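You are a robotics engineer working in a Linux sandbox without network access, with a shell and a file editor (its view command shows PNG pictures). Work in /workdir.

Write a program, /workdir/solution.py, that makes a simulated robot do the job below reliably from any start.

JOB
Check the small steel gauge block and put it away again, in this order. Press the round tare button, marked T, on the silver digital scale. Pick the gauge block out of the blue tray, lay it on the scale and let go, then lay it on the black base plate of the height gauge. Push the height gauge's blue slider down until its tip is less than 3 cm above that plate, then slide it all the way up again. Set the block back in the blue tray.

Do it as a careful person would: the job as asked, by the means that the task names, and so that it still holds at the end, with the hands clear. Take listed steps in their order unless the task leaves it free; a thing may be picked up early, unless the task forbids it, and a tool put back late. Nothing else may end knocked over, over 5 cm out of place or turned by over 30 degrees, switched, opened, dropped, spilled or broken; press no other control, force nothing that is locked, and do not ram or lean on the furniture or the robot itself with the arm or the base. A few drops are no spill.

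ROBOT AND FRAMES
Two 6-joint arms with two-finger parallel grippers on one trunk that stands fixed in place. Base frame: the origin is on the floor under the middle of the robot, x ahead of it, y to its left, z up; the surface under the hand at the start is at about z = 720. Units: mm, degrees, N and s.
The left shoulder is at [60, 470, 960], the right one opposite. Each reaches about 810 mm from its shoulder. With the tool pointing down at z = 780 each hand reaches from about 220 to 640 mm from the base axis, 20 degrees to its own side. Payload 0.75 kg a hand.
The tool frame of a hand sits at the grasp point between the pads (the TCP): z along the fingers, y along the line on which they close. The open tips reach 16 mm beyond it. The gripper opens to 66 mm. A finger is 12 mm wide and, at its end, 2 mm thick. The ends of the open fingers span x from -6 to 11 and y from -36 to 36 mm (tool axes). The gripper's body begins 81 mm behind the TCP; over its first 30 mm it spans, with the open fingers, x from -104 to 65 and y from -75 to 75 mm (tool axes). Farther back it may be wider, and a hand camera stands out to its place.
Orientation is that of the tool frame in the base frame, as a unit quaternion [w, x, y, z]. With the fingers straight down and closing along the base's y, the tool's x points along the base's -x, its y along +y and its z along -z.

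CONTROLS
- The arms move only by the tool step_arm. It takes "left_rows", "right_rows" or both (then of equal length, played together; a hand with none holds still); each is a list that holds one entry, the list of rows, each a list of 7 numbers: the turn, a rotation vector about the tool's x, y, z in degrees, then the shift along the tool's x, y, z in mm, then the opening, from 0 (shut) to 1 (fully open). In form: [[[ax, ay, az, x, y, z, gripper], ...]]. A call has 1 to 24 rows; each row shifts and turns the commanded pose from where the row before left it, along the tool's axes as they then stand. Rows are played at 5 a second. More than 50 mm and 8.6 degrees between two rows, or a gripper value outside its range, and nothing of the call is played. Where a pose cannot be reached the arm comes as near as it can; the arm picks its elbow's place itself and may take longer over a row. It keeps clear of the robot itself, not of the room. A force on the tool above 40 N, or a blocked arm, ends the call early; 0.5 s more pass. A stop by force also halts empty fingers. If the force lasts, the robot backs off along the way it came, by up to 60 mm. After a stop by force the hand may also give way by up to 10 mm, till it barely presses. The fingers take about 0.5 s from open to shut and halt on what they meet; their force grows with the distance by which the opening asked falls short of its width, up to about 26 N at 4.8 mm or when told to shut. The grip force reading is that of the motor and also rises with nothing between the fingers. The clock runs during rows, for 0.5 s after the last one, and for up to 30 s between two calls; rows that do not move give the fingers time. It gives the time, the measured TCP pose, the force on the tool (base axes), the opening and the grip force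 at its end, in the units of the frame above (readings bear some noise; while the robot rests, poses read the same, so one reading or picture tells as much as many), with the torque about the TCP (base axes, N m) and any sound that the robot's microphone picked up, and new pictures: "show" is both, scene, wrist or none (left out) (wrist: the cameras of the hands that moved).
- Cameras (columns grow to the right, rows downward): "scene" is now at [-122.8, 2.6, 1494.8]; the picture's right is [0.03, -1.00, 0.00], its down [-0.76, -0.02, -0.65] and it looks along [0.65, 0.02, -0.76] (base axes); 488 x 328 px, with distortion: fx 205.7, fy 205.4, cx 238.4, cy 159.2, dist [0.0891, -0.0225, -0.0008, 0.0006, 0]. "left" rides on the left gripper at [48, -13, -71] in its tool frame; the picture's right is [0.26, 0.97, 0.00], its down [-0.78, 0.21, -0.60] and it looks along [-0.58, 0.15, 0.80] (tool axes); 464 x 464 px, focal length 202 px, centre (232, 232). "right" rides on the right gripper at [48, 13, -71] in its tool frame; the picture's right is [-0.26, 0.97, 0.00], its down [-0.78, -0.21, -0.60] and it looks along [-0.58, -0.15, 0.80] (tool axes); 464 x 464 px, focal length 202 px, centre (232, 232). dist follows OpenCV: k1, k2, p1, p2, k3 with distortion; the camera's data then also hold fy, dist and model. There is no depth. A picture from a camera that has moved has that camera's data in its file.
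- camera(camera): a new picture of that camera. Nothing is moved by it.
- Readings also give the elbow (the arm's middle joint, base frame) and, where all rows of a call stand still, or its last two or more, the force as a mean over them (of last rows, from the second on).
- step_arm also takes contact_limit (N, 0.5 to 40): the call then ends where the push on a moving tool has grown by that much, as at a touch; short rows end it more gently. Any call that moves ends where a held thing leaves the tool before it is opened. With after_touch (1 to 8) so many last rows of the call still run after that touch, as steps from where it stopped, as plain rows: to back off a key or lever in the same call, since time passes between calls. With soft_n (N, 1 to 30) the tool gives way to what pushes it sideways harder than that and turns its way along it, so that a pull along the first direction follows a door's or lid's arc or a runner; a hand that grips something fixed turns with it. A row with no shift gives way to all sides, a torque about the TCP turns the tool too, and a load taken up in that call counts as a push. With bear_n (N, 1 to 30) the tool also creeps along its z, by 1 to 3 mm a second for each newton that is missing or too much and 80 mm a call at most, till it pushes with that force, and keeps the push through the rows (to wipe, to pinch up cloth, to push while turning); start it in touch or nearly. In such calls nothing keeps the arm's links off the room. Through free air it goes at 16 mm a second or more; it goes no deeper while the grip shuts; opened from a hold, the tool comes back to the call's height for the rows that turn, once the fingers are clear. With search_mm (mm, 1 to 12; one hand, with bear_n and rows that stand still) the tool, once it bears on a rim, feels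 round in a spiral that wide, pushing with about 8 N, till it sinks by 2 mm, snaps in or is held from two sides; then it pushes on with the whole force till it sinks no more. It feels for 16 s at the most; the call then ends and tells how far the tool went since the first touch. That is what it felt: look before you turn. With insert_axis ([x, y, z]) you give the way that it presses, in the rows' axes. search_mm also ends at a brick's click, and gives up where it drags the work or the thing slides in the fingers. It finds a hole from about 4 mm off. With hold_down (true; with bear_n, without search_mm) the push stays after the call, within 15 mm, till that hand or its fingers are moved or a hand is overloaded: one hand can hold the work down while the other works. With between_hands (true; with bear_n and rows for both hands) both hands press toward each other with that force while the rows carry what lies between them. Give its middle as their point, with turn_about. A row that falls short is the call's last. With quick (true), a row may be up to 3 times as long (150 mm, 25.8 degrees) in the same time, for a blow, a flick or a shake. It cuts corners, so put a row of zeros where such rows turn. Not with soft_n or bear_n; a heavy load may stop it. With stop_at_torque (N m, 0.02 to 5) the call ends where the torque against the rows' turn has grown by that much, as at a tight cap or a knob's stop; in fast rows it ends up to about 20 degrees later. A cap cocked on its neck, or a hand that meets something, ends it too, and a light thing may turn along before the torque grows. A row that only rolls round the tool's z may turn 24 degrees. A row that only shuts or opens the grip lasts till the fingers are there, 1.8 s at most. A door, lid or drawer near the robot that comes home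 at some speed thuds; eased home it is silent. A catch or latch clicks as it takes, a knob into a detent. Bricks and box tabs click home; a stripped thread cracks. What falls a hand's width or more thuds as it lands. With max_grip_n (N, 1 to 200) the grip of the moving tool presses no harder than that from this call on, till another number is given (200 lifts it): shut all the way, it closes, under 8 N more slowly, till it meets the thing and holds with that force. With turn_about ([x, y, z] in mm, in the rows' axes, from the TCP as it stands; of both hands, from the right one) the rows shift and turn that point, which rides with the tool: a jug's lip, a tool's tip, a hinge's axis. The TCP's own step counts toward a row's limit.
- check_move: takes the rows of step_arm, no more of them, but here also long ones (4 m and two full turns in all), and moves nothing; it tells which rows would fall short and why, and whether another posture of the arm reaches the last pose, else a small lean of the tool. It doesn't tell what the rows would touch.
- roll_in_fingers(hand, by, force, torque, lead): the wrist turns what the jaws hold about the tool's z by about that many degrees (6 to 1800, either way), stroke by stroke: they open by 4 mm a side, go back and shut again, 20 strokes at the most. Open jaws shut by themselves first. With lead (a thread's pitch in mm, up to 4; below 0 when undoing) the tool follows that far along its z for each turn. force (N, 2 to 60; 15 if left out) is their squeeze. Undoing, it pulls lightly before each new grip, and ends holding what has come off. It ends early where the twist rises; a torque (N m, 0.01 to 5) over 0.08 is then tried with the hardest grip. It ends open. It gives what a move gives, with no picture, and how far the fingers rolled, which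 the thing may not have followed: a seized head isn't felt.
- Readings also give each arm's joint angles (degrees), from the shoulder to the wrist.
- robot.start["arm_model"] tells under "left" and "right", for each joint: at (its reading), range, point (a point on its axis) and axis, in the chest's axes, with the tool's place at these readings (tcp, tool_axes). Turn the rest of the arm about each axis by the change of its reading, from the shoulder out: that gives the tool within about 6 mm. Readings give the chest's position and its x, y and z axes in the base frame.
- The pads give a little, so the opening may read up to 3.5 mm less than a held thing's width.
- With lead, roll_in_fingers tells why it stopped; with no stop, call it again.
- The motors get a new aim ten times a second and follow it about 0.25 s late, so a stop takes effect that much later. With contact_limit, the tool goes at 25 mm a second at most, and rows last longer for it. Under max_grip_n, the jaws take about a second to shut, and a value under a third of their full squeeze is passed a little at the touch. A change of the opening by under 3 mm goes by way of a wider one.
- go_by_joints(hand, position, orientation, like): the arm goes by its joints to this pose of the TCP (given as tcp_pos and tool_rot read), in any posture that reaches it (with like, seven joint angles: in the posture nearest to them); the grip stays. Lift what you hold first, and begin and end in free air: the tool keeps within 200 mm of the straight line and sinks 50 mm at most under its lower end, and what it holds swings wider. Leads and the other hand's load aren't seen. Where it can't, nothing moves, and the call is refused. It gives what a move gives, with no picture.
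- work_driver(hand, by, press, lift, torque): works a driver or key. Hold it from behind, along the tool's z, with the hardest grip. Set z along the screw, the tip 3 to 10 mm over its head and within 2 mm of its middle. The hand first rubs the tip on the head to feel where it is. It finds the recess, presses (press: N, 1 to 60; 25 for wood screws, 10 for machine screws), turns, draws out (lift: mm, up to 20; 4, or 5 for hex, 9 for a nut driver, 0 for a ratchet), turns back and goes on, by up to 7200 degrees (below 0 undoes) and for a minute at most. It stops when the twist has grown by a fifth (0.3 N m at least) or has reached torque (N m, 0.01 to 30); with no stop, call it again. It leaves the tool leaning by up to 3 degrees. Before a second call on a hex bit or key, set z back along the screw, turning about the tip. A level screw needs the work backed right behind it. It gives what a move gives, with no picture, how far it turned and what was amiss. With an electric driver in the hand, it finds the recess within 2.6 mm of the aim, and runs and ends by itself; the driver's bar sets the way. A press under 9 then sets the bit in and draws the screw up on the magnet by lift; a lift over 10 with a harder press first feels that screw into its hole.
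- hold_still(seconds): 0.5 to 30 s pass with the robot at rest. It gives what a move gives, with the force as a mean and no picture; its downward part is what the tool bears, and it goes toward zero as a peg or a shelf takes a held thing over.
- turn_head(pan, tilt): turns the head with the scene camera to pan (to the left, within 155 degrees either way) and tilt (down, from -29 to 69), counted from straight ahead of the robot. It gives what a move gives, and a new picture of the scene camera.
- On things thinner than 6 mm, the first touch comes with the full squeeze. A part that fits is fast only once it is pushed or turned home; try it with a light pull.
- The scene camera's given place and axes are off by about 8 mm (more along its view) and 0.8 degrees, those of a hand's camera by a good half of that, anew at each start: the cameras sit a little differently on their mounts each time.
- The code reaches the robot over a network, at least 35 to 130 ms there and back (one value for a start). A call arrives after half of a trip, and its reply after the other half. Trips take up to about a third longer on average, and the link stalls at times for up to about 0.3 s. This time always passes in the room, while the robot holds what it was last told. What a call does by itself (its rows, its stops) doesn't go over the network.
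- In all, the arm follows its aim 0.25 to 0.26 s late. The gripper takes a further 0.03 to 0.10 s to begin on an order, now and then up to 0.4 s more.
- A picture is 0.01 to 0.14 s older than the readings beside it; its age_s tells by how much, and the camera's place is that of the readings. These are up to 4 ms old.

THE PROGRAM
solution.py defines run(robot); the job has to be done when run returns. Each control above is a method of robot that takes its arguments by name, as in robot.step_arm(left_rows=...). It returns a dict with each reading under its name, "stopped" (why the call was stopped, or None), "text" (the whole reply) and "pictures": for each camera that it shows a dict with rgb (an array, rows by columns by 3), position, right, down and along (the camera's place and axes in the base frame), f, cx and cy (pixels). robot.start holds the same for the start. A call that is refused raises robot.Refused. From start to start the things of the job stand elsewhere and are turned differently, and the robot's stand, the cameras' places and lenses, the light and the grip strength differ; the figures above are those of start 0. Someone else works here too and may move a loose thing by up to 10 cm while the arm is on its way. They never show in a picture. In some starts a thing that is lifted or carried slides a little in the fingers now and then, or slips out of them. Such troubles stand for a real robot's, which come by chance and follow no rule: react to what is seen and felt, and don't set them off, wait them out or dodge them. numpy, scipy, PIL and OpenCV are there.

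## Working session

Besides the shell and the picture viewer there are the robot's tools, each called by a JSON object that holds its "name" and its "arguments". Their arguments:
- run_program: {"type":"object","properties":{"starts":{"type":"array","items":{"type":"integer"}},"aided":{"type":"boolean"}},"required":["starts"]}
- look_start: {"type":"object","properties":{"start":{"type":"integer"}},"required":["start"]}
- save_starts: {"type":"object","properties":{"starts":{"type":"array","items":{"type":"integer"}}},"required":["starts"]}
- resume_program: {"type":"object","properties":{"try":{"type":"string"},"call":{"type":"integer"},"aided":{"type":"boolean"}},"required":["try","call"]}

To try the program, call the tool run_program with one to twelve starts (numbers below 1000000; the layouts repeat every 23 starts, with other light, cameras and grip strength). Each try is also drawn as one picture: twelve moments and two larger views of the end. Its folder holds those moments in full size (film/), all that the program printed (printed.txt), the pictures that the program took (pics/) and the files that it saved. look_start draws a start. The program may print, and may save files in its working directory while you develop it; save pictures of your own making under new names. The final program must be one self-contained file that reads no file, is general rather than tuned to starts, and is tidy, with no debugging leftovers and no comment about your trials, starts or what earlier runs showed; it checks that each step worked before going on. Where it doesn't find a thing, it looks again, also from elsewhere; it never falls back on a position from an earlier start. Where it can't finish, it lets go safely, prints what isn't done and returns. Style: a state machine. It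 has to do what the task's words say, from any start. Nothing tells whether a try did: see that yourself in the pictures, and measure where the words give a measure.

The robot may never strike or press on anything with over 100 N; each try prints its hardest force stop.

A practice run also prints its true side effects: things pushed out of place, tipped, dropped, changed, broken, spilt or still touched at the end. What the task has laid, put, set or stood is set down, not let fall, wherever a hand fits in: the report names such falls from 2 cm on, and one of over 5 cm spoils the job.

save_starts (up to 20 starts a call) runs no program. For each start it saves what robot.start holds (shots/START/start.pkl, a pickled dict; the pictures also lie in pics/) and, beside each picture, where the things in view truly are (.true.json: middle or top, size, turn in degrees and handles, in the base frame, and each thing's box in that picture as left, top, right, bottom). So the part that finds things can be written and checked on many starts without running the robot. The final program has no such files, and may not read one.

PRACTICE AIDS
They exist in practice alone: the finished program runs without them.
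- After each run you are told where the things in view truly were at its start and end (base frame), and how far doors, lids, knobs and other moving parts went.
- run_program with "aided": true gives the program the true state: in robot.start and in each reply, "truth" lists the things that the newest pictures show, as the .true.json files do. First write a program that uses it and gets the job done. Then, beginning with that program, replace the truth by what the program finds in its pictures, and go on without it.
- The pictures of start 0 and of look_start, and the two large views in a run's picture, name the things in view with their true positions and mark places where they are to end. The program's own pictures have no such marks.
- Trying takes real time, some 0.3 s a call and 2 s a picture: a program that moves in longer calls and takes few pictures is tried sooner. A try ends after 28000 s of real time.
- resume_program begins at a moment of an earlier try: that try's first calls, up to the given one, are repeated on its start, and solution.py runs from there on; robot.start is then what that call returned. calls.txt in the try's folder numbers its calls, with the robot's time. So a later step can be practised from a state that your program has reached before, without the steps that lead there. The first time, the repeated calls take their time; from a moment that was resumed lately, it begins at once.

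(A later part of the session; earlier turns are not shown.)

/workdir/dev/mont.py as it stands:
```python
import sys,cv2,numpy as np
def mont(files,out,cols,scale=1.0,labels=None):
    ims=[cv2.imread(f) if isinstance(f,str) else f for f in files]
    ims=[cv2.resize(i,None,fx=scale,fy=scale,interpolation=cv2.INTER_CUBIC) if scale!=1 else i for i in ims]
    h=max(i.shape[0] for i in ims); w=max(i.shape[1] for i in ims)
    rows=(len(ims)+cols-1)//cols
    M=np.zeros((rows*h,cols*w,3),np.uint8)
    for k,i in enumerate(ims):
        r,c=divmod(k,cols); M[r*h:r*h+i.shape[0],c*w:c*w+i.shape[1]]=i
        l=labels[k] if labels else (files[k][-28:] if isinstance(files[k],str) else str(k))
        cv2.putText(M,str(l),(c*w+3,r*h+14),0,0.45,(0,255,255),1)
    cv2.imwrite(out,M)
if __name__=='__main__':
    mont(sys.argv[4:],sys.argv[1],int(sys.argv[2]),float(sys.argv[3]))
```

```bash
cd /workdir; sed 's/stops so far.*//' runs/006_start14/trace.txt | cut -c1-200 | sed -n '1,400p' | awk '/slide_down/{p=1} p' | head -150; ls runs/006_start14
```

```text
== slide_down 4 call 121
  plan_fork right [np.int64(40), 70, -90] 0.6s
   #122 r 219.6 12 [480.0, -107.4, 959.5] miss [0.5, 2.4, 2.5] F [10.0, 13.8, -4.3] w 66.1 
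   #123 r 220.3 0 [479.9, -107.4, 959.7] miss  F [9.1, 15.3, -4.1] w 66.1 
  30sv OK gauge 0.6 0.6 [616.4, -68.8, 720.0] 309.78 0.0 lv [0.5, -0.6, 7.1]  1.6s
   #124 r 222.7 0 [479.7, -107.7, 958.2] miss  F [9.0, 12.5, -4.5] w 66.1 
  31sl OK gauge 0.59 0.59 [615.8, -68.8, 720.0] 309.78 0.52 lv [0.4, -0.6, 6.6]  1.1s
   #125 r 225.4 4 [549.1, -135.4, 944.7] miss [-3.1, -2.2, 12.1] F [-12.1, -13.2, 3.7] w 50.2 
   #126 r 226.3 1 [552.3, -132.0, 932.5] miss [0.1, 1.2, -0.1] F [-12.0, -12.8, 2.8] w 50.2 
   #127 r 227.1 0 [552.5, -131.9, 932.4] miss  F [-13.1, -13.8, 2.6] w 50.2 
  32sl OK gauge 0.48 0.46 [618.1, -64.2, 720.0] 309.59 -1.64 lv [0.4, -0.6, 6.6]  1.1s
   #128 r 229.2 1 [576.6, -132.6, 927.2] miss [0.2, -0.1, 0.6] F [-13.1, -14.2, 2.9] w 50.2 
   #129 r 229.9 0 [576.8, -132.5, 927.0] miss  F [-13.3, -13.4, 3.0] w 50.2 
  33sl FAIL lv [0.4, -0.6, 6.6]  1.2s
!! the slider did not show
== recover 4 call 129
   #130 r 232.6 0 [577.3, -132.4, 927.5] miss  F [-10.7, -11.0, 3.1] w 50.2 
   #131 r 234.3 5 [525.2, -120.9, 931.1] miss [3.4, 1.4, -16.8] F [12.9, 14.7, -6.3] w 50.2 
   #132 r 235.5 2 [521.3, -123.8, 949.8] miss [-0.5, -1.5, 1.9] F [11.6, 14.5, -5.6] w 50.2 
== slide_down 4 call 132
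  plan_fork right [np.int64(40), 70, -90] 0.8s
   #133 r 237.2 1 [488.8, -116.3, 958.8] miss [-0.8, 0.2, 0.1] F [11.7, 14.4, -5.9] w 50.2 
   #134 r 238.8 0 [488.4, -116.9, 959.1] miss  F [10.4, 15.3, -4.9] w 66.1 
   #135 r 239.5 0 [488.3, -117.0, 959.1] miss  F [9.6, 13.0, -5.9] w 66.1 
  34sv OK gauge 0.56 0.58 [615.0, -69.3, 720.0] 310.39 -1.64 lv [0.4, 0.3, 9.8]  1.2s
   #136 r 241.5 0 [488.1, -117.2, 962.5] miss  F [8.7, 12.5, -5.5] w 66.1 
  35sl OK gauge 0.57 0.58 [614.9, -69.4, 720.0] 310.29 -0.17 lv [0.3, -0.0, 7.6]  1.2s
   #137 r 244.1 3 [550.0, -134.8, 948.7] miss [-1.9, -0.5, 15.5] F [-12.6, -12.5, 2.8] w 50.0 
   #138 r 245.0 1 [552.6, -133.6, 934.2] miss [0.7, 0.7, 1.0] F [-12.4, -13.1, 3.0] w 50.0 
   #139 r 245.8 0 [553.0, -133.7, 933.8] miss  F [-11.4, -12.8, 2.9] w 50.0 
  36sl FAIL lv [0.3, -0.0, 7.6]  1.2s
!! the slider did not show
== recover 4 call 139
   #140 r 248.4 0 [553.5, -133.3, 933.9] miss  F [-8.5, -8.6, 3.6] w 50.0 
   #141 r 250.3 6 [500.8, -123.3, 938.2] miss [2.9, 0.4, -16.2] F [11.1, 13.4, -6.3] w 50.0 
   #142 r 251.5 2 [496.4, -123.9, 954.6] miss [-1.5, -0.2, 0.2] F [10.6, 13.9, -5.9] w 50.0 
== slide_down 4 call 142
  plan_fork right [np.int64(40), 70, -90] 0.6s
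   #143 r 253.1 1 [487.6, -123.0, 957.7] miss [0.6, 0.2, 0.5] F [10.3, 15.1, -5.4] w 50.0 
   #144 r 254.6 0 [486.4, -124.4, 958.0] miss  F [6.7, 7.7, -4.6] w 66.1 
   #145 r 255.4 0 [486.4, -124.4, 958.1] miss  F [6.2, 7.9, -5.2] w 66.1 
  37sv OK gauge 0.6 0.57 [616.7, -69.7, 720.0] 310.33 -0.17 lv [0.2, -0.1, 6.6]  1.4s
   #146 r 257.6 0 [486.3, -124.4, 957.4] miss  F [5.2, 7.7, -4.3] w 66.1 
  38sl OK gauge 0.6 0.57 [617.0, -69.7, 720.0] 310.27 0.41 lv [0.3, -0.2, 5.7]  1.1s
   #147 r 260.1 3 [551.7, -134.0, 946.7] miss [-2.3, 0.6, 14.0] F [-11.4, -12.5, 2.7] w 49.8 
   #148 r 261.0 1 [554.4, -134.7, 932.0] miss [0.4, -0.1, -0.7] F [-12.5, -12.9, 2.7] w 49.8 
   #149 r 261.8 0 [554.6, -134.6, 932.0] miss  F [-9.6, -10.9, 3.1] w 49.8 
  39sl FAIL lv [0.3, -0.2, 5.7]  1.2s
!! the slider did not show
== recover 4 call 149
   #150 r 264.3 0 [554.9, -134.4, 932.3] miss  F [-8.3, -8.3, 2.7] w 49.8 
   #151 r 266.3 6 [501.7, -123.9, 940.2] miss [2.4, 1.1, -12.7] F [11.3, 13.8, -6.4] w 49.8 
   #152 r 267.4 2 [499.7, -125.2, 951.8] miss [0.4, -0.2, -1.1] F [11.1, 14.8, -6.2] w 49.8 
== slide_down 4 call 152
  plan_fork right [np.int64(40), 70, -90] 0.8s
   #153 r 269.2 1 [488.8, -123.7, 957.8] miss [-0.3, -0.2, 1.2] F [11.0, 14.9, -6.3] w 49.8 
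   #154 r 270.9 0 [488.3, -124.1, 957.5] miss  F [10.5, 14.0, -5.2] w 66.0 
   #155 r 271.6 0 [488.3, -124.0, 957.8] miss  F [9.4, 13.4, -5.3] w 66.0 
  40sv OK gauge 0.59 0.57 [617.3, -69.2, 720.0] 310.06 0.41 lv [0.2, -0.3, 5.4]  1.4s
   #156 r 273.9 0 [488.0, -124.2, 957.7] miss  F [8.2, 10.7, -5.4] w 66.0 
  41sl OK gauge 0.59 0.57 [617.6, -69.1, 720.0] 309.78 0.67 lv [0.2, -0.4, 4.9]  1.2s
   #157 r 276.5 3 [551.3, -135.6, 946.1] miss [-2.7, -2.1, 13.7] F [-12.1, -12.8, 2.9] w 49.9 
   #158 r 277.4 1 [554.5, -133.9, 933.2] miss [0.5, -0.4, 0.8] F [-12.0, -13.1, 3.7] w 49.9 
   #159 r 278.2 0 [554.7, -133.8, 933.2] miss  F [-12.0, -11.2, 2.6] w 49.9 
  42sl OK gauge 0.5 0.44 [617.9, -63.6, 720.0] 310.05 -0.39 lv [0.3, -0.7, 4.8]  1.5s
   #160 r 280.7 1 [575.3, -132.1, 924.9] miss [-1.5, 0.1, -0.4] F [-13.0, -14.0, 3.5] w 49.9 
   #161 r 281.5 0 [575.5, -132.0, 925.1] miss  F [-13.7, -13.3, 2.1] w 49.9 
  43sl OK gauge 0.47 0.4 [619.9, -61.2, 720.0] 309.39 1.25 lv [-0.2, -1.0, 3.9]  1.5s
   #162 r 284.6 4 [601.2, -131.9, 914.6] miss [1.0, 1.6, -0.9] F [-14.8, -12.9, 3.2] w 49.9 
   #163 r 285.7 2 [610.8, -132.9, 911.0] miss [-0.5, 2.6, -0.4] F [-15.2, -15.1, 3.3] w 49.9 
   #164 r 286.6 1 [612.4, -134.9, 911.1] miss [1.1, 0.6, -0.3] F [-4.0, -1.9, 2.3] w 49.9 
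   #165 r 288.2 0 [612.6, -135.2, 910.9] miss  F [-6.1, -3.7, 3.1] w 30.0 
   #166 r 289.5 3 [613.6, -134.9, 900.5] miss [2.3, 0.6, 8.9] F [2.6, 4.9, 5.6] w 30.2 
   #167 r 290.7 2 [612.0, -136.4, 891.9] miss [0.7, -0.9, 0.3] F [2.0, 0.9, 4.4] w 30.3 
   #168 r 292.0 3 [611.0, -136.6, 871.7] miss [-0.3, -1.1, -0.2] F [0.5, 1.5, 6.0] w 30.3 
   #169 r 293.4 3 [609.8, -137.5, 847.2] miss [-1.5, -2.0, -5.0] F [-13.2, -13.3, 7.7] w 30.3 
   #170 r 294.3 1 [610.2, -135.5, 848.5] miss [-1.1, 0.0, -3.7] F [-12.6, -15.6, 6.1] w 30.2 
   #171 r 295.7 3 [611.8, -134.2, 837.4] miss [0.5, 1.3, 4.9] F [-10.5, -8.6, 7.3] w 30.3 
   #172 r 297.2 0 [611.2, -134.3, 833.8] miss  F [-14.2, -13.5, 5.9] w 66.1 
   #173 r 298.0 0 [611.3, -134.2, 833.8] miss  F [-13.6, -12.2, 5.5] w 66.1 
  44sl OK gauge 0.43 0.39 [619.0, -59.1, 720.0] 309.51 73.62 lv [0.2, -0.2, 1.2]  1.2s
== slide_up 5 call 173
   #174 r 300.7 0 [611.7, -134.1, 831.0] miss  F [-11.4, -12.0, 6.0] w 30.0 
   #175 r 302.3 4 [610.4, -135.7, 834.5] miss [-0.1, -2.2, -22.1] F [16.0, 14.8, -9.8] w 30.0 
   #176 r 303.6 3 [607.5, -136.3, 842.9] miss [-3.0, -2.8, -13.7] F [20.5, 18.1, -17.4] w 31.1 
   #177 r 304.8 2 [607.4, -136.0, 843.8] miss [-3.1, -2.5, -12.8] F [13.8, 13.3, -21.0] w 31.3 
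   #178 r 305.9 2 [607.8, -135.7, 846.0] miss [-2.7, -2.2, -10.6] F [15.8, 14.7, -24.5] w 31.5 
   #179 r 307.1 2 [608.2, -135.0, 846.8] miss [-2.3, -1.5, -9.8] F [7.5, 10.4, -26.8] w 31.5 
   #180 r 308.2 2 [609.2, -134.1, 848.0] miss [-1.3, -0.6, -8.6] F [6.3, 8.0, -29.8] w 31.5 
   #181 r 309.3 4 [609.1, -133.7, 850.3] miss [-1.4, -0.2, -24.0] F [-3.0, -2.1, 0.6] w 32.3  stopped in row 3 (right hand): the force on the tool passed its limit at 40 N (the readings are from after
!! the right arm was stopped: stopped in row 3 (right hand): the force on the tool passed its limit at 40 N (the readings are from after the stop); the commanded pose is now the measured one
== recover 5 call 181
   #182 r 310.8 0 [609.3, -133.5, 850.6] miss  F [-5.5, -6.7, 2.5] w 50.2 
   #183 r 312.6 5 [555.2, -124.3, 857.7] miss [1.1, -1.3, -13.9] F [12.9, 14.4, -9.4] w 50.2 
   #184 r 313.7 2 [554.1, -123.6, 871.7] miss [0.0, -0.6, 0.1] F [12.8, 14.0, -8.2] w 50.2 
== slide_up 5 call 184
  plan_fork right [np.int64(40), 70, -90] 0.7s
   #185 r 315.6 2 [491.7, -111.7, 884.6] miss [1.3, -0.4, 1.2] F [10.4, 14.1, -8.0] w 50.2 
   #186 r 317.1 0 [491.0, -112.6, 885.5] miss  F [7.0, 10.1, -8.2] w 65.8 
   #187 r 317.9 0 [490.9, -112.6, 885.6] miss  F [7.6, 9.0, -7.1] w 65.8 
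  45sv OK gauge 0.48 0.6 [618.5, -69.8, 720.0] 310.92 73.62 lv [0.3, -3.0, -10.6]  1.6s
   #188 r 320.2 0 [490.8, -112.7, 874.2] miss  F [6.3, 8.2, -7.1] w 65.8 
  46sl OK gauge 0.56 0.6 [620.0, -69.6, 720.0] 310.33 69.87 lv [0.4, -2.1, -5.6]  1.2s
   #189 r 322.8 3 [554.7, -133.8, 879.2] miss [-2.3, 0.8, 16.0] F [-12.1, -12.3, 4.1] w 49.7 
   #190 r 323.7 1 [556.9, -134.4, 864.0] miss [-0.1, 0.2, 0.8] F [-11.5, -10.9, 5.1] w 49.7 
   #191 r 324.5 0 [557.1, -134.3, 864.1] miss  F [-10.7, -10.5, 5.3] w 49.7 
  47sl OK gauge 0.46 0.4 [618.7, -64.0, 720.0] 309.71 71.08 lv [-0.1, -1.7, -4.1]  1.2s
   #192 r 326.7 1 [576.1, -130.7, 854.2] miss [-1.1, 1.7, 0.4] F [-13.6, -14.3, 3.9] w 49.7 
   #193 r 327.4 0 [576.3, -130.6, 854.3] miss  F [-12.7, -12.5, 5.1] w 49.7 
  48sl OK gauge 0.47 0.36 [618.5, -62.2, 720.0] 309.88 69.81 lv [-0.3, -0.9, -1.1]  1.1s
   #194 r 330.1 4 [599.8, -134.8, 844.3] miss [0.4, -0.2, -2.6] F [-14.6, -12.6, 7.1] w 49.7 
   #195 r 331.3 2 [610.3, -136.9, 841.9] miss [-0.2, -0.3, -0.9] F [-15.3, -13.3, 6.1] w 49.7 
   #196 r 332.8 0 [610.9, -136.4, 842.3] miss  F [-12.8, -12.6, 5.0] w 30.0 
   #197 r 334.2 3 [609.3, -138.5, 839.6] miss [-1.2, -1.9, -19.9] F [3.7, 2.2, -6.7] w 30.0 
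   #198 r 335.5 3 [609.9, -137.9, 846.7] miss [-0.6, -1.3, -12.8] F [16.9, 15.0, -16.0] w 30.9 
   #199 r 336.7 2 [609.1, -138.4, 855.1] miss [-1.4, -1.8, -4.4] F [17.8, 17.2, -17.3] w 31.4 
   #200 r 337.9 3 [608.9, -137.8, 859.2] miss [-1.6, -1.2, -17.0] F [-0.7, 1.3, -2.7] w 32.7  stopped in row 4 (right hand): the force on the tool passed its limit at 40 N (the readings are from after
!! the right arm was stopped: stopped in row 4 (right hand): the force on the tool passed its limit at 40 N (the readings are from after the stop); the commanded pose is now the measured one
== recover 5 call 200
   #201 r 339.4 0 [608.9, -137.7, 859.0] miss  F [0.1, 0.9, 1.0] w 49.6 
   #202 r 341.2 5 [554.0, -128.7, 866.7] miss [0.4, -0.9, -13.3] F [12.8, 14.4, -8.3] w 49.6 
   #203 r 342.3 2 [554.0, -128.4, 880.1] miss [0.4, -0.6, 0.1] F [12.5, 13.8, -7.6] w 49.6 
== slide_up 5 call 203
  plan_fork right [np.int64(40), 70, -90] 0.7s
   #204 r 344.2 2 [491.5, -114.2, 890.0] miss [1.3, 1.0, 2.8] F [10.5, 13.2, -7.1] w 49.6 
   #205 r 345.7 0 [490.0, -115.7, 890.1] miss  F [4.9, 4.7, -7.0] w 65.9 
   #206 r 346.5 0 [490.0, -115.6, 890.4] miss  F [4.5, 3.6, -8.2] w 65.9 
  49sv FAIL lv [-0.3, -0.9, -1.1]  2.6s
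   #207 r 350.3 2 [426.1, -102.6, 913.4] miss [0.6, 1.0, 2.2] F [8.2, 14.0, -7.4] w 65.9 
   #208 r 351.0 0 [426.0, -102.7, 913.4] miss  F [7.6, 13.8, -7.4] w 65.9 
  50sv OK gauge 0.45 0.62 [620.1, -75.5, 720.0] 310.19 69.81 lv [0.8, -1.8, -4.9]  1.8s
   #209 r 353.6 0 [425.7, -103.1, 909.8] miss  F [8.2, 13.2, -6.2] w 65.9 
  51sl OK gauge 0.61 0.62 [619.9, -75.4, 720.0] 310.12 58.37 lv [0.8, -1.6, -4.1]  1.2s
   #210 r 356.9 6 [552.8, -141.3, 886.1] miss [-3.8, -1.1, 11.4] F [-12.2, -12.6, 4.2] w 49.6 
   #211 r 357.8 1 [557.4, -140.1, 875.0] miss [0.8, 0.1, 0.3] F [-13.1, -11.9, 4.2] w 49.6 
   #212 r 358.6 0 [557.5, -140.0, 875.1] miss  F [-11.8, -11.2, 3.8] w 49.6 
  52sl FAIL lv [0.8, -1.6, -4.1]  1.2s
!! the slider did not show
== recover 5 call 212
   #213 r 361.1 0 [557.9, -139.7, 875.6] miss  F [-8.8, -9.3, 4.2] w 49.6 
   #214 r 363.0 6 [503.4, -128.6, 878.8] miss [1.1, 1.6, -17.3] F [10.5, 14.2, -8.5] w 49.6 
   #215 r 364.2 2 [502.5, -130.8, 897.3] miss [0.2, -0.6, 1.2] F [10.3, 13.3, -7.2] w 49.6 
== slide_up 5 call 215
  plan_fork right [np.int64(30), 70, -90] 0.6s
   #216 r 365.9 2 [498.8, -108.9, 913.9] miss [0.3, -1.8, 15.3] F [-9.1, -16.4, 2.6] w 49.6 
   #217 r 366.9 1 [498.5, -107.5, 898.0] miss [0.0, -0.4, -0.6] F [-9.1, -16.3, 3.1] w 49.6 
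   #218 r 368.5 0 [498.2, -107.0, 897.7] miss  F [-9.0, -15.5, 3.4] w 65.6 
   #219 r 369.3 0 [498.4, -106.8, 897.5] miss  F [-5.0, -10.8, 2.5] w 65.6 
  53sv OK gauge 0.58 0.49 [614.6, -67.2, 720.0] 309.99 58.37 lv [0.4, -1.9, 0.9]  1.4s
   #220 r 371.5 0 [498.3, -106.6, 902.5] miss  F [-4.3, -8.8, 3.6] w 65.6 
01ov.jpg
02ov.jpg
03ov.jpg
04sv.jpg
05tr.jpg
06tr.jpg
07sv.jpg
08tr.jpg
09tr.jpg
10sv.jpg
11tr.jpg
12tr.jpg
13tr.jpg
14sv.jpg
15fb.jpg
16sv.jpg
17fb.jpg
18tr.jpg
19tr.jpg
20sv.jpg
21sv.jpg
22fb.jpg
23sv.jpg
24fb.jpg
25tr.jpg
26tr.jpg
27sv.jpg
28sv.jpg
29fb.jpg
30sv.jpg
31sl.jpg
32sl.jpg
33sl.jpg
34sv.jpg
35sl.jpg
36sl.jpg
37sv.jpg
38sl.jpg
39sl.jpg
40sv.jpg
41sl.jpg
42sl.jpg
43sl.jpg
44sl.jpg
45sv.jpg
46sl.jpg
47sl.jpg
48sl.jpg
49sv.jpg
50sv.jpg
51sl.jpg
52sl.jpg
53sv.jpg
54sl.jpg
55sl.jpg
56sl.jpg
57sv.jpg
58sl.jpg
59sl.jpg
60sl.jpg
61sv.jpg
62sv.jpg
63sl.jpg
64sl.jpg
65sv.jpg
66sl.jpg
67sl.jpg
68sl.jpg
calls.txt
film.png
log.pkl
printed.txt
solution.py
trace.txt
```

```bash
cd /workdir; mkdir -p v; python dev/mont.py v/m.jpg 2 0.9 runs/006_start14/30sv.jpg runs/006_start14/32sl.jpg runs/006_start14/43sl.jpg runs/006_start14/44sl.jpg; ls runs/006_start14 | tail -5; cat runs/006_start14/printed.txt | tail -30
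```

```text
film.png
log.pkl
printed.txt
solution.py
trace.txt
Could not press the tare button: the right arm was stopped: stopped in row 2 (right hand): the force on the tool passed its limit at 40 N (the readings are from after the stop); the commanded pose is now the measured one.
Could not press the tare button: the right arm was stopped: stopped in row 3 (right hand): the force on the tool passed its limit at 40 N (the readings are from after the stop); the commanded pose is now the measured one.
Could not push the slider down: the slider did not show.
Could not push the slider down: the slider did not show.
Could not push the slider down: the slider did not show.
Could not slide the slider up: the right arm was stopped: stopped in row 3 (right hand): the force on the tool passed its limit at 40 N (the readings are from after the stop); the commanded pose is now the measured one.
Could not slide the slider up: the right arm was stopped: stopped in row 4 (right hand): the force on the tool passed its limit at 40 N (the readings are from after the stop); the commanded pose is now the measured one.
Could not slide the slider up: the slider did not show.
Could not slide the slider up: the right arm was stopped: stopped in row 3 (right hand): the force on the tool passed its limit at 40 N (the readings are from after the stop); the commanded pose is now the measured one.
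Could not slide the slider up: the right arm was stopped: stopped in row 4 (right hand): the force on the tool passed its limit at 40 N (the readings are from after the stop); the commanded pose is now the measured one.
Could not slide the slider up: the slider did not show.
Could not slide the slider up: the right arm was stopped: stopped in row 4 (right hand): the force on the tool passed its limit at 40 N (the readings are from after the stop); the commanded pose is now the measured one.
Not done: slide the slider up; set the block back in the tray; take the hands away.
```

View /workdir/v/m.jpg

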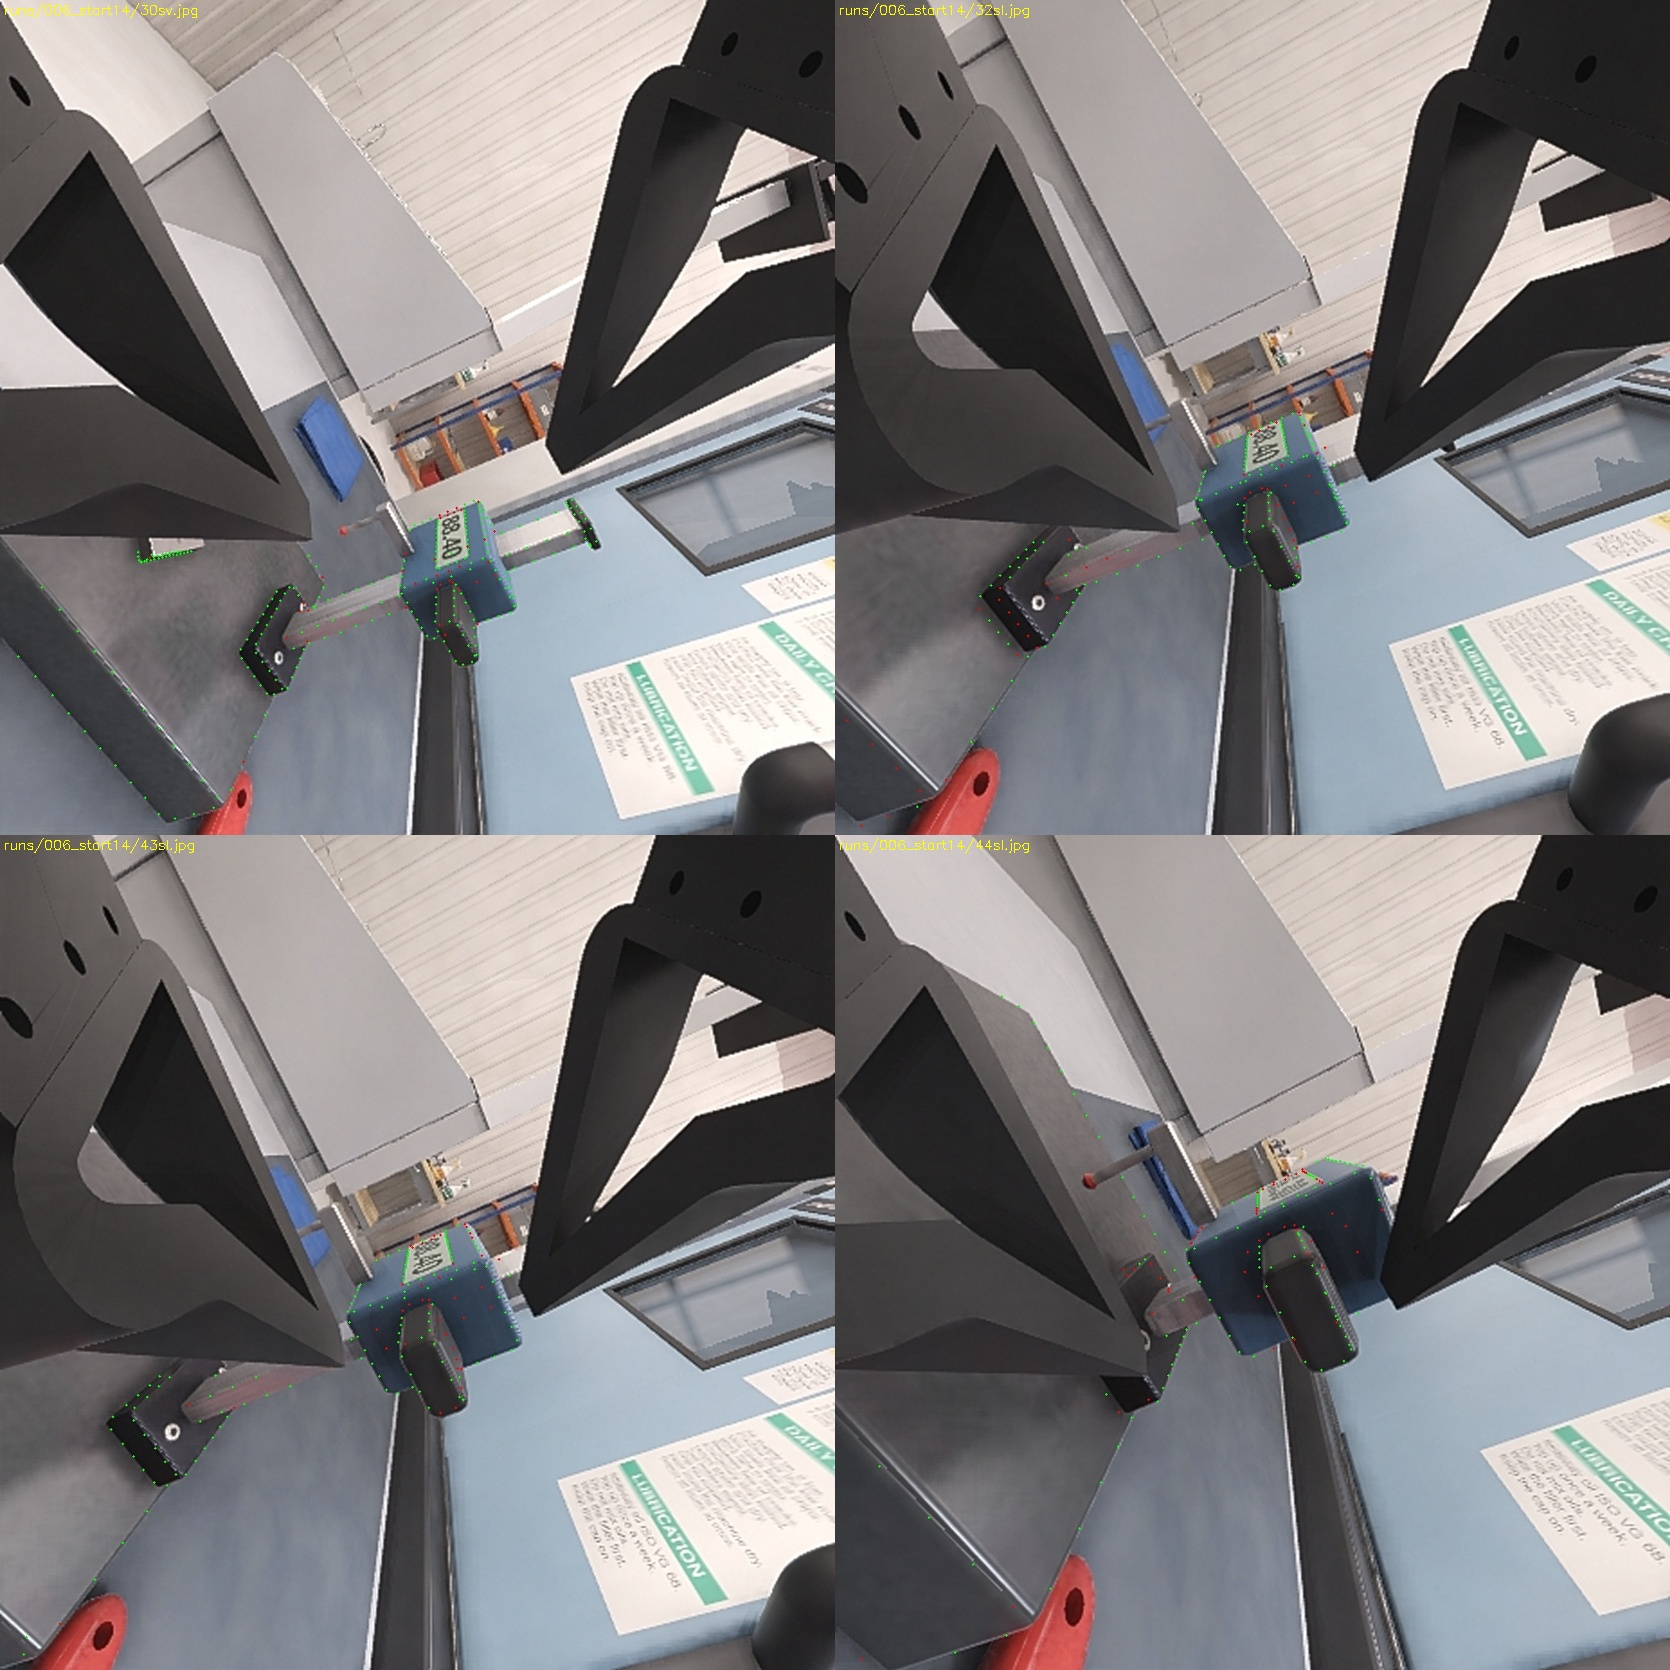

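```bash
cd /workdir; sed 's/stops so far.*//' runs/006_start14/trace.txt | cut -c1-150 | awk '/#220/{p=1} p' | grep -v 'miss  F' | head -120; echo; sed 's/stops so far.*//' runs/006_start10/trace.txt | cut -c1-150 | awk '/slide_down/{p=1} p' | head -50
```

```text
  54sl OK gauge 0.6 0.49 [613.9, -67.5, 720.0] 310.1 57.53 lv [0.5, -1.4, 2.6]  1.2s
   #221 r 374.0 3 [551.4, -121.4, 875.8] miss [-3.0, 0.1, 0.2] F [-13.2, -15.9, 5.5] w 49.7 
   #222 r 375.0 1 [554.6, -121.1, 876.3] miss [0.2, 0.4, 0.7] F [-14.1, -15.6, 4.1] w 49.7 
  55sl OK gauge 0.53 0.4 [614.2, -62.8, 720.0] 309.88 57.79 lv [0.3, -1.3, 2.5]  1.2s
   #224 r 377.9 1 [575.4, -124.7, 866.3] miss [-0.3, -0.3, -0.8] F [-15.0, -15.3, 5.9] w 49.7 
  56sl OK gauge 0.49 0.36 [615.0, -60.9, 720.0] 309.63 57.52 lv [0.1, -1.3, 3.0]  1.1s
   #226 r 381.1 3 [598.0, -129.4, 858.3] miss [0.6, 0.8, -0.9] F [-15.8, -15.6, 5.8] w 49.7 
   #227 r 382.3 2 [609.1, -133.5, 855.6] miss [1.2, 0.6, 0.5] F [-16.2, -17.2, 6.2] w 49.7 
   #229 r 385.2 3 [606.9, -136.3, 852.0] miss [-1.0, -2.2, -21.3] F [17.3, 18.0, -9.5] w 29.6 
   #230 r 386.5 3 [606.8, -136.2, 859.8] miss [-1.1, -2.1, -13.5] F [20.6, 19.5, -13.9] w 30.7 
   #231 r 387.9 2 [606.1, -136.2, 863.2] miss [-1.8, -2.1, -10.1] F [1.9, 2.9, -0.4] w 32.2  stopped in row 3 (right hand): the force on the tool pass
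!! the right arm was stopped: stopped in row 3 (right hand): the force on the tool passed its limit at 40 N (the readings are from after the stop); th
== recover 5 call 231
   #233 r 391.2 5 [555.0, -116.5, 869.9] miss [1.4, -0.3, -14.5] F [14.4, 17.1, -8.1] w 49.7 
   #234 r 392.3 2 [553.4, -117.3, 885.4] miss [-0.2, -1.1, 1.0] F [13.9, 17.5, -8.2] w 49.7 
== slide_up 5 call 234
  plan_fork right [np.int64(40), 70, -90] 0.6s
   #235 r 394.1 2 [486.6, -112.8, 902.9] miss [0.0, 0.5, 3.3] F [9.1, 15.8, -7.7] w 49.7 
  57sv OK gauge 0.54 0.58 [618.7, -69.7, 720.0] 310.16 57.52 lv [0.3, -2.2, -5.6]  1.5s
  58sl OK gauge 0.55 0.59 [619.2, -69.5, 720.0] 309.85 55.75 lv [0.4, -1.8, -3.4]  1.2s
   #239 r 401.4 4 [554.6, -132.7, 892.1] miss [-1.1, 1.3, 14.7] F [-12.1, -13.3, 4.5] w 49.6 
   #240 r 402.3 1 [557.1, -132.4, 877.7] miss [1.4, 1.6, 0.3] F [-12.2, -13.4, 4.4] w 49.6 
  59sl OK gauge 0.49 0.42 [618.1, -63.8, 720.0] 309.9 56.31 lv [0.1, -1.3, -2.3]  1.2s
   #242 r 405.3 1 [574.3, -132.7, 868.2] miss [-2.5, -0.4, -0.4] F [-13.0, -12.9, 5.5] w 49.6 
   #243 r 406.2 1 [577.4, -132.2, 867.9] miss [0.6, 0.1, -0.7] F [-13.5, -13.1, 4.5] w 49.6 
  60sl OK gauge 0.47 0.37 [618.5, -61.9, 720.0] 310.01 55.43 lv [-0.2, -0.9, -0.7]  1.1s
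   #245 r 409.5 3 [598.8, -134.2, 861.1] miss [-0.8, 0.2, -0.2] F [-13.2, -14.8, 5.6] w 49.6 
   #246 r 410.6 2 [611.1, -136.4, 857.1] miss [0.4, -0.1, -0.1] F [-15.0, -13.2, 5.9] w 49.6 
   #248 r 413.5 3 [610.1, -137.8, 854.4] miss [-0.6, -1.5, -20.3] F [11.3, 11.2, -9.6] w 29.5 
   #249 r 414.9 3 [609.8, -138.3, 860.9] miss [-0.9, -2.0, -13.8] F [17.7, 16.4, -17.3] w 30.7 
   #250 r 416.0 2 [609.5, -138.4, 866.5] miss [-1.2, -2.1, -8.2] F [19.0, 18.5, -17.3] w 31.2 
   #251 r 417.2 2 [609.2, -138.2, 867.2] miss [-1.5, -1.9, -7.5] F [8.0, 5.6, -20.0] w 30.8 
   #252 r 418.1 1 [609.2, -138.5, 868.2] miss [-1.5, -2.2, -6.5] F [3.9, 2.3, -19.8] w 31.2 
   #253 r 419.1 1 [609.7, -138.0, 869.3] miss [-1.0, -1.7, -5.4] F [0.4, -0.2, -21.5] w 31.3 
   #254 r 420.3 3 [609.7, -137.5, 871.7] miss [-1.0, -1.2, -20.5] F [-3.2, -1.9, 1.6] w 33.9  stopped in row 4 (right hand): the force on the tool pas
!! the right arm was stopped: stopped in row 4 (right hand): the force on the tool passed its limit at 40 N (the readings are from after the stop); th
== recover 5 call 254
   #256 r 423.6 5 [555.3, -129.9, 878.8] miss [1.4, -2.6, -13.4] F [13.4, 14.4, -8.1] w 50.1 
   #257 r 424.8 2 [551.9, -127.7, 889.9] miss [-2.0, -0.4, -2.3] F [9.1, 9.9, -7.0] w 50.1 
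== slide_up 5 call 257
  plan_fork right [np.int64(40), 70, -90] 0.7s
   #258 r 426.6 2 [491.2, -112.4, 905.4] miss [0.8, 2.7, 3.8] F [12.0, 15.0, -8.1] w 50.1 
  61sv FAIL lv [-0.2, -0.9, -0.7]  2.5s
   #261 r 432.6 2 [428.2, -103.6, 925.3] miss [2.6, 0.1, -0.3] F [8.9, 13.5, -7.6] w 66.2 
  62sv OK gauge 0.45 0.61 [601.4, -72.4, 720.0] 305.97 55.43 lv [0.6, -2.5, -19.7]  1.7s
  63sl OK gauge 0.45 0.61 [601.6, -72.3, 720.0] 305.83 54.47 lv [0.8, -2.5, -19.4]  1.3s
   #264 r 439.0 5 [528.2, -130.8, 890.5] miss [-5.6, 1.4, 11.9] F [-11.6, -14.0, 3.7] w 50.2 
   #265 r 439.9 1 [534.7, -132.4, 879.6] miss [0.9, -0.2, 1.0] F [-12.1, -13.2, 3.5] w 50.2 
  64sl FAIL lv [0.8, -2.5, -19.4]  1.2s
!! the slider did not show
== recover 5 call 266
   #268 r 445.0 5 [483.0, -117.3, 886.3] miss [2.4, 1.1, -14.4] F [11.0, 15.2, -6.6] w 50.2 
   #269 r 446.1 2 [481.1, -119.1, 899.9] miss [0.5, -0.7, -0.8] F [10.6, 13.9, -6.3] w 50.2 
== slide_up 5 call 269
  plan_fork right [np.int64(30), 70, -90] 0.7s
   #270 r 447.9 2 [477.5, -96.2, 917.7] miss [-0.7, -1.4, 15.1] F [-9.5, -17.9, 1.6] w 50.2 
   #271 r 448.9 1 [477.8, -95.1, 903.2] miss [-0.4, -0.3, 0.6] F [-9.7, -18.7, 1.9] w 50.2 
  65sv OK gauge 0.46 0.5 [608.6, -67.7, 720.0] 310.35 54.47 lv [1.5, -2.7, -7.9]  2.7s
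  66sl OK gauge 0.56 0.5 [610.4, -67.5, 720.0] 310.71 46.79 lv [0.4, -2.9, -0.7]  1.2s
   #275 r 457.5 4 [550.0, -121.9, 888.6] miss [-1.4, 0.3, 2.3] F [-5.8, -6.0, 5.1] w 50.1 
  67sl OK gauge 0.5 0.41 [613.5, -63.1, 720.0] 310.06 45.71 lv [0.3, -2.2, 1.3]  1.2s
   #277 r 460.6 2 [574.0, -125.2, 877.1] miss [-1.1, -0.4, -2.1] F [-13.5, -15.2, 5.1] w 50.1 
  68sl OK gauge 0.49 0.37 [614.9, -60.7, 720.0] 309.81 45.57 lv [-0.1, -1.9, 2.4]  1.4s
   #279 r 464.4 4 [597.6, -128.8, 872.2] miss [0.1, 1.2, 1.1] F [-16.2, -16.7, 4.9] w 50.1 
   #280 r 465.6 2 [607.9, -134.1, 866.4] miss [-0.2, -0.2, -0.6] F [-17.4, -16.4, 5.0] w 50.1 
   #282 r 468.5 3 [607.3, -134.2, 867.9] miss [-0.8, -0.3, -20.5] F [17.1, 18.2, -8.7] w 30.4 
   #283 r 469.8 3 [605.5, -135.7, 871.3] miss [-2.6, -1.8, -17.1] F [8.7, 7.5, -15.1] w 30.8 
   #284 r 471.2 3 [605.6, -135.7, 872.6] miss [-2.5, -1.8, -15.8] F [-2.5, -2.5, 2.3] w 34.6  stopped in row 4 (right hand): the force on the tool pas
!! the right arm was stopped: stopped in row 4 (right hand): the force on the tool passed its limit at 40 N (the readings are from after the stop); th
== recover 5 call 284
   #286 r 474.7 6 [553.9, -115.9, 881.4] miss [0.9, 0.1, -12.4] F [15.1, 17.3, -7.8] w 50.3 
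   #287 r 475.8 2 [553.2, -116.9, 893.7] miss [0.2, -0.9, -0.1] F [14.7, 18.5, -6.5] w 50.3 
   #288 r 479.4 14 [324.5, -476.3, 1116.0] miss [-5.5, -6.3, -4.0] F [-1.1, 1.0, -10.0] w 50.3 

== slide_down 4 call 112
  plan_fork left [np.int64(60), 78, 90] 0.8s
   #113 l 208.6 13 [429.8, 441.2, 934.6] miss [1.5, -1.8, 7.0] F [-16.2, 9.0, 2.9] w 65.9 
   #114 l 209.4 0 [429.9, 441.1, 934.6] miss  F [-15.2, 8.3, 2.0] w 65.9 
  26sv OK gauge 0.55 0.55 [316.8, 515.0, 720.0] 45.92 0.0 lv [-0.5, -1.1, 5.2]  0.7s
   #115 l 210.9 0 [430.2, 441.0, 937.8] miss  F [-13.0, 8.3, 2.2] w 65.9 
  27sl OK gauge 0.55 0.55 [316.6, 515.7, 720.0] 45.75 0.84 lv [-0.0, -1.0, 4.0]  0.9s
   #116 l 213.1 2 [422.5, 457.3, 926.8] miss [2.9, -2.5, 3.7] F [3.8, -4.2, 4.5] w 49.8 
   #117 l 214.1 1 [419.7, 459.6, 922.7] miss [0.1, -0.2, -0.4] F [5.1, -4.3, 4.1] w 49.8 
   #118 l 214.8 0 [419.6, 460.1, 922.5] miss  F [5.0, -3.8, 3.2] w 49.8 
  28sl OK gauge 0.53 0.52 [316.8, 516.6, 720.0] 45.69 1.19 lv [0.2, -0.9, 3.0]  0.7s
   #119 l 216.6 1 [411.5, 482.7, 908.2] miss [-1.9, -0.4, -9.5] F [14.7, -6.3, -6.7] w 49.8 
   #120 l 217.6 1 [413.0, 484.1, 915.4] miss [-0.4, 1.0, -2.3] F [11.1, -5.8, -7.1] w 49.8 
   #121 l 218.3 0 [413.0, 484.2, 915.5] miss  F [10.0, -5.1, -7.0] w 49.8 
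  29sl OK gauge 0.53 0.52 [317.0, 517.3, 720.0] 45.67 1.56 lv [0.8, -0.9, 1.3]  1.1s
   #122 l 220.9 3 [408.3, 505.2, 914.0] miss [1.0, -1.2, 1.7] F [11.6, -5.7, -6.5] w 49.8 
   #123 l 222.1 2 [405.4, 518.2, 909.0] miss [1.3, 0.5, -0.9] F [16.1, -7.0, -7.1] w 49.8 
   #124 l 223.7 0 [405.2, 518.4, 909.1] miss  F [14.1, -6.7, -8.2] w 29.9 
   #125 l 225.0 3 [405.5, 518.3, 903.3] miss [1.4, 0.6, 13.3] F [5.7, -1.8, 6.4] w 29.9 
   #126 l 226.3 2 [403.9, 518.6, 887.6] miss [-0.2, 0.9, -2.4] F [-0.7, 0.5, 5.8] w 29.9 
   #127 l 227.7 3 [401.2, 518.8, 870.5] miss [-2.9, 1.1, 0.4] F [-11.0, 4.4, 7.5] w 29.9 
   #128 l 228.7 1 [403.6, 517.4, 869.2] miss [-0.5, -0.3, -0.9] F [-13.2, 4.6, 6.5] w 30.1 
   #129 l 230.1 3 [403.5, 517.8, 851.4] miss [-0.6, 0.1, 1.1] F [-11.8, 4.1, 8.1] w 29.9 
   #130 l 231.5 3 [405.3, 517.5, 830.3] miss [1.2, -0.2, -0.1] F [-13.6, 4.2, 9.7] w 29.9 
   #131 l 233.5 0 [405.5, 517.5, 830.3] miss  F [-3.1, 0.5, 0.6] w 66.1 
   #132 l 234.3 0 [405.5, 517.5, 830.4] miss  F [-2.2, 1.4, 1.3] w 66.1 
  30sl OK gauge 0.5 0.41 [317.8, 515.9, 720.0] 45.63 75.85 lv [0.6, -1.0, 0.6]  1.1s
== slide_up 5 call 132
   #133 l 237.0 0 [405.6, 517.4, 829.7] miss  F [-2.5, 1.6, 1.1] w 29.9 
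   #134 l 238.6 4 [404.7, 517.2, 840.8] miss [-0.1, 0.9, -13.2] F [13.4, -4.0, -11.6] w 29.9 
   #135 l 239.7 2 [404.1, 517.0, 849.9] miss [-0.7, 0.7, -4.1] F [16.7, -1.6, -16.8] w 30.9 
   #136 l 241.1 3 [403.5, 516.2, 871.2] miss [-1.3, -0.1, -1.3] F [15.9, -2.3, -17.8] w 30.9 
   #137 l 242.5 3 [404.2, 515.8, 891.0] miss [-0.6, -0.5, 0.0] F [14.4, -2.7, -16.4] w 30.9 
   #138 l 243.9 3 [404.1, 515.7, 908.5] miss [-0.7, -0.6, -0.9] F [12.7, -3.9, -17.1] w 30.9 
   #139 l 245.1 2 [404.5, 515.8, 912.5] miss [-0.3, -0.5, 0.0] F [10.8, -4.4, -15.9] w 31.0 
   #140 l 246.3 2 [404.7, 515.8, 917.1] miss [-0.1, -0.5, 0.6] F [12.2, -4.6, -16.2] w 31.0 
   #141 l 247.5 2 [404.7, 515.9, 918.5] miss [-0.1, -0.4, -2.6] F [17.0, -7.0, -20.9] w 31.5 
   #142 l 248.7 2 [404.7, 515.9, 918.8] miss [-0.1, -0.4, -3.7] F [10.5, -4.1, -24.2] w 32.1 
  feel 6.3 miss [-0.1, -0.4, -0.6]
   #143 l 249.8 1 [404.7, 515.8, 918.9] miss [0.0, -0.1, 6.4] F [3.5, -3.1, -16.6] w 32.2 
   #144 l 252.0 0 [404.7, 515.6, 917.8] miss  F [-3.5, 1.0, 0.8] w 49.9 
   #145 l 253.8 5 [421.2, 460.6, 947.1] miss [1.0, 1.5, 16.6] F [-14.7, 8.8, 2.7] w 49.9 
   #146 l 255.0 2 [419.5, 458.5, 931.8] miss [-0.7, -0.6, 1.3] F [-15.3, 7.3, 4.4] w 49.9 
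   #147 l 257.4 0 [419.4, 458.5, 931.7] miss  F [1.9, 0.0, -0.9] w 65.7 
   #148 l 258.2 0 [419.4, 458.5, 931.7] miss  F [0.1, 1.0, -0.3] w 65.7 
  31sl OK gauge 0.5 0.51 [316.4, 517.8, 720.0] 45.64 0.87 lv [0.9, -1.0, 0.8]  1.1s
== pick 6 call 148
  plan_carry left 20 0 44.0 2.3s
   #149 l 265.1 13 [282.0, 418.7, 901.2] miss [3.2, 1.1, -3.0] F [12.9, -6.0, -0.8] w 65.7 
   #150 l 265.9 0 [281.8, 418.8, 901.1] miss  F [13.0, -5.1, -0.7] w 65.7 
```

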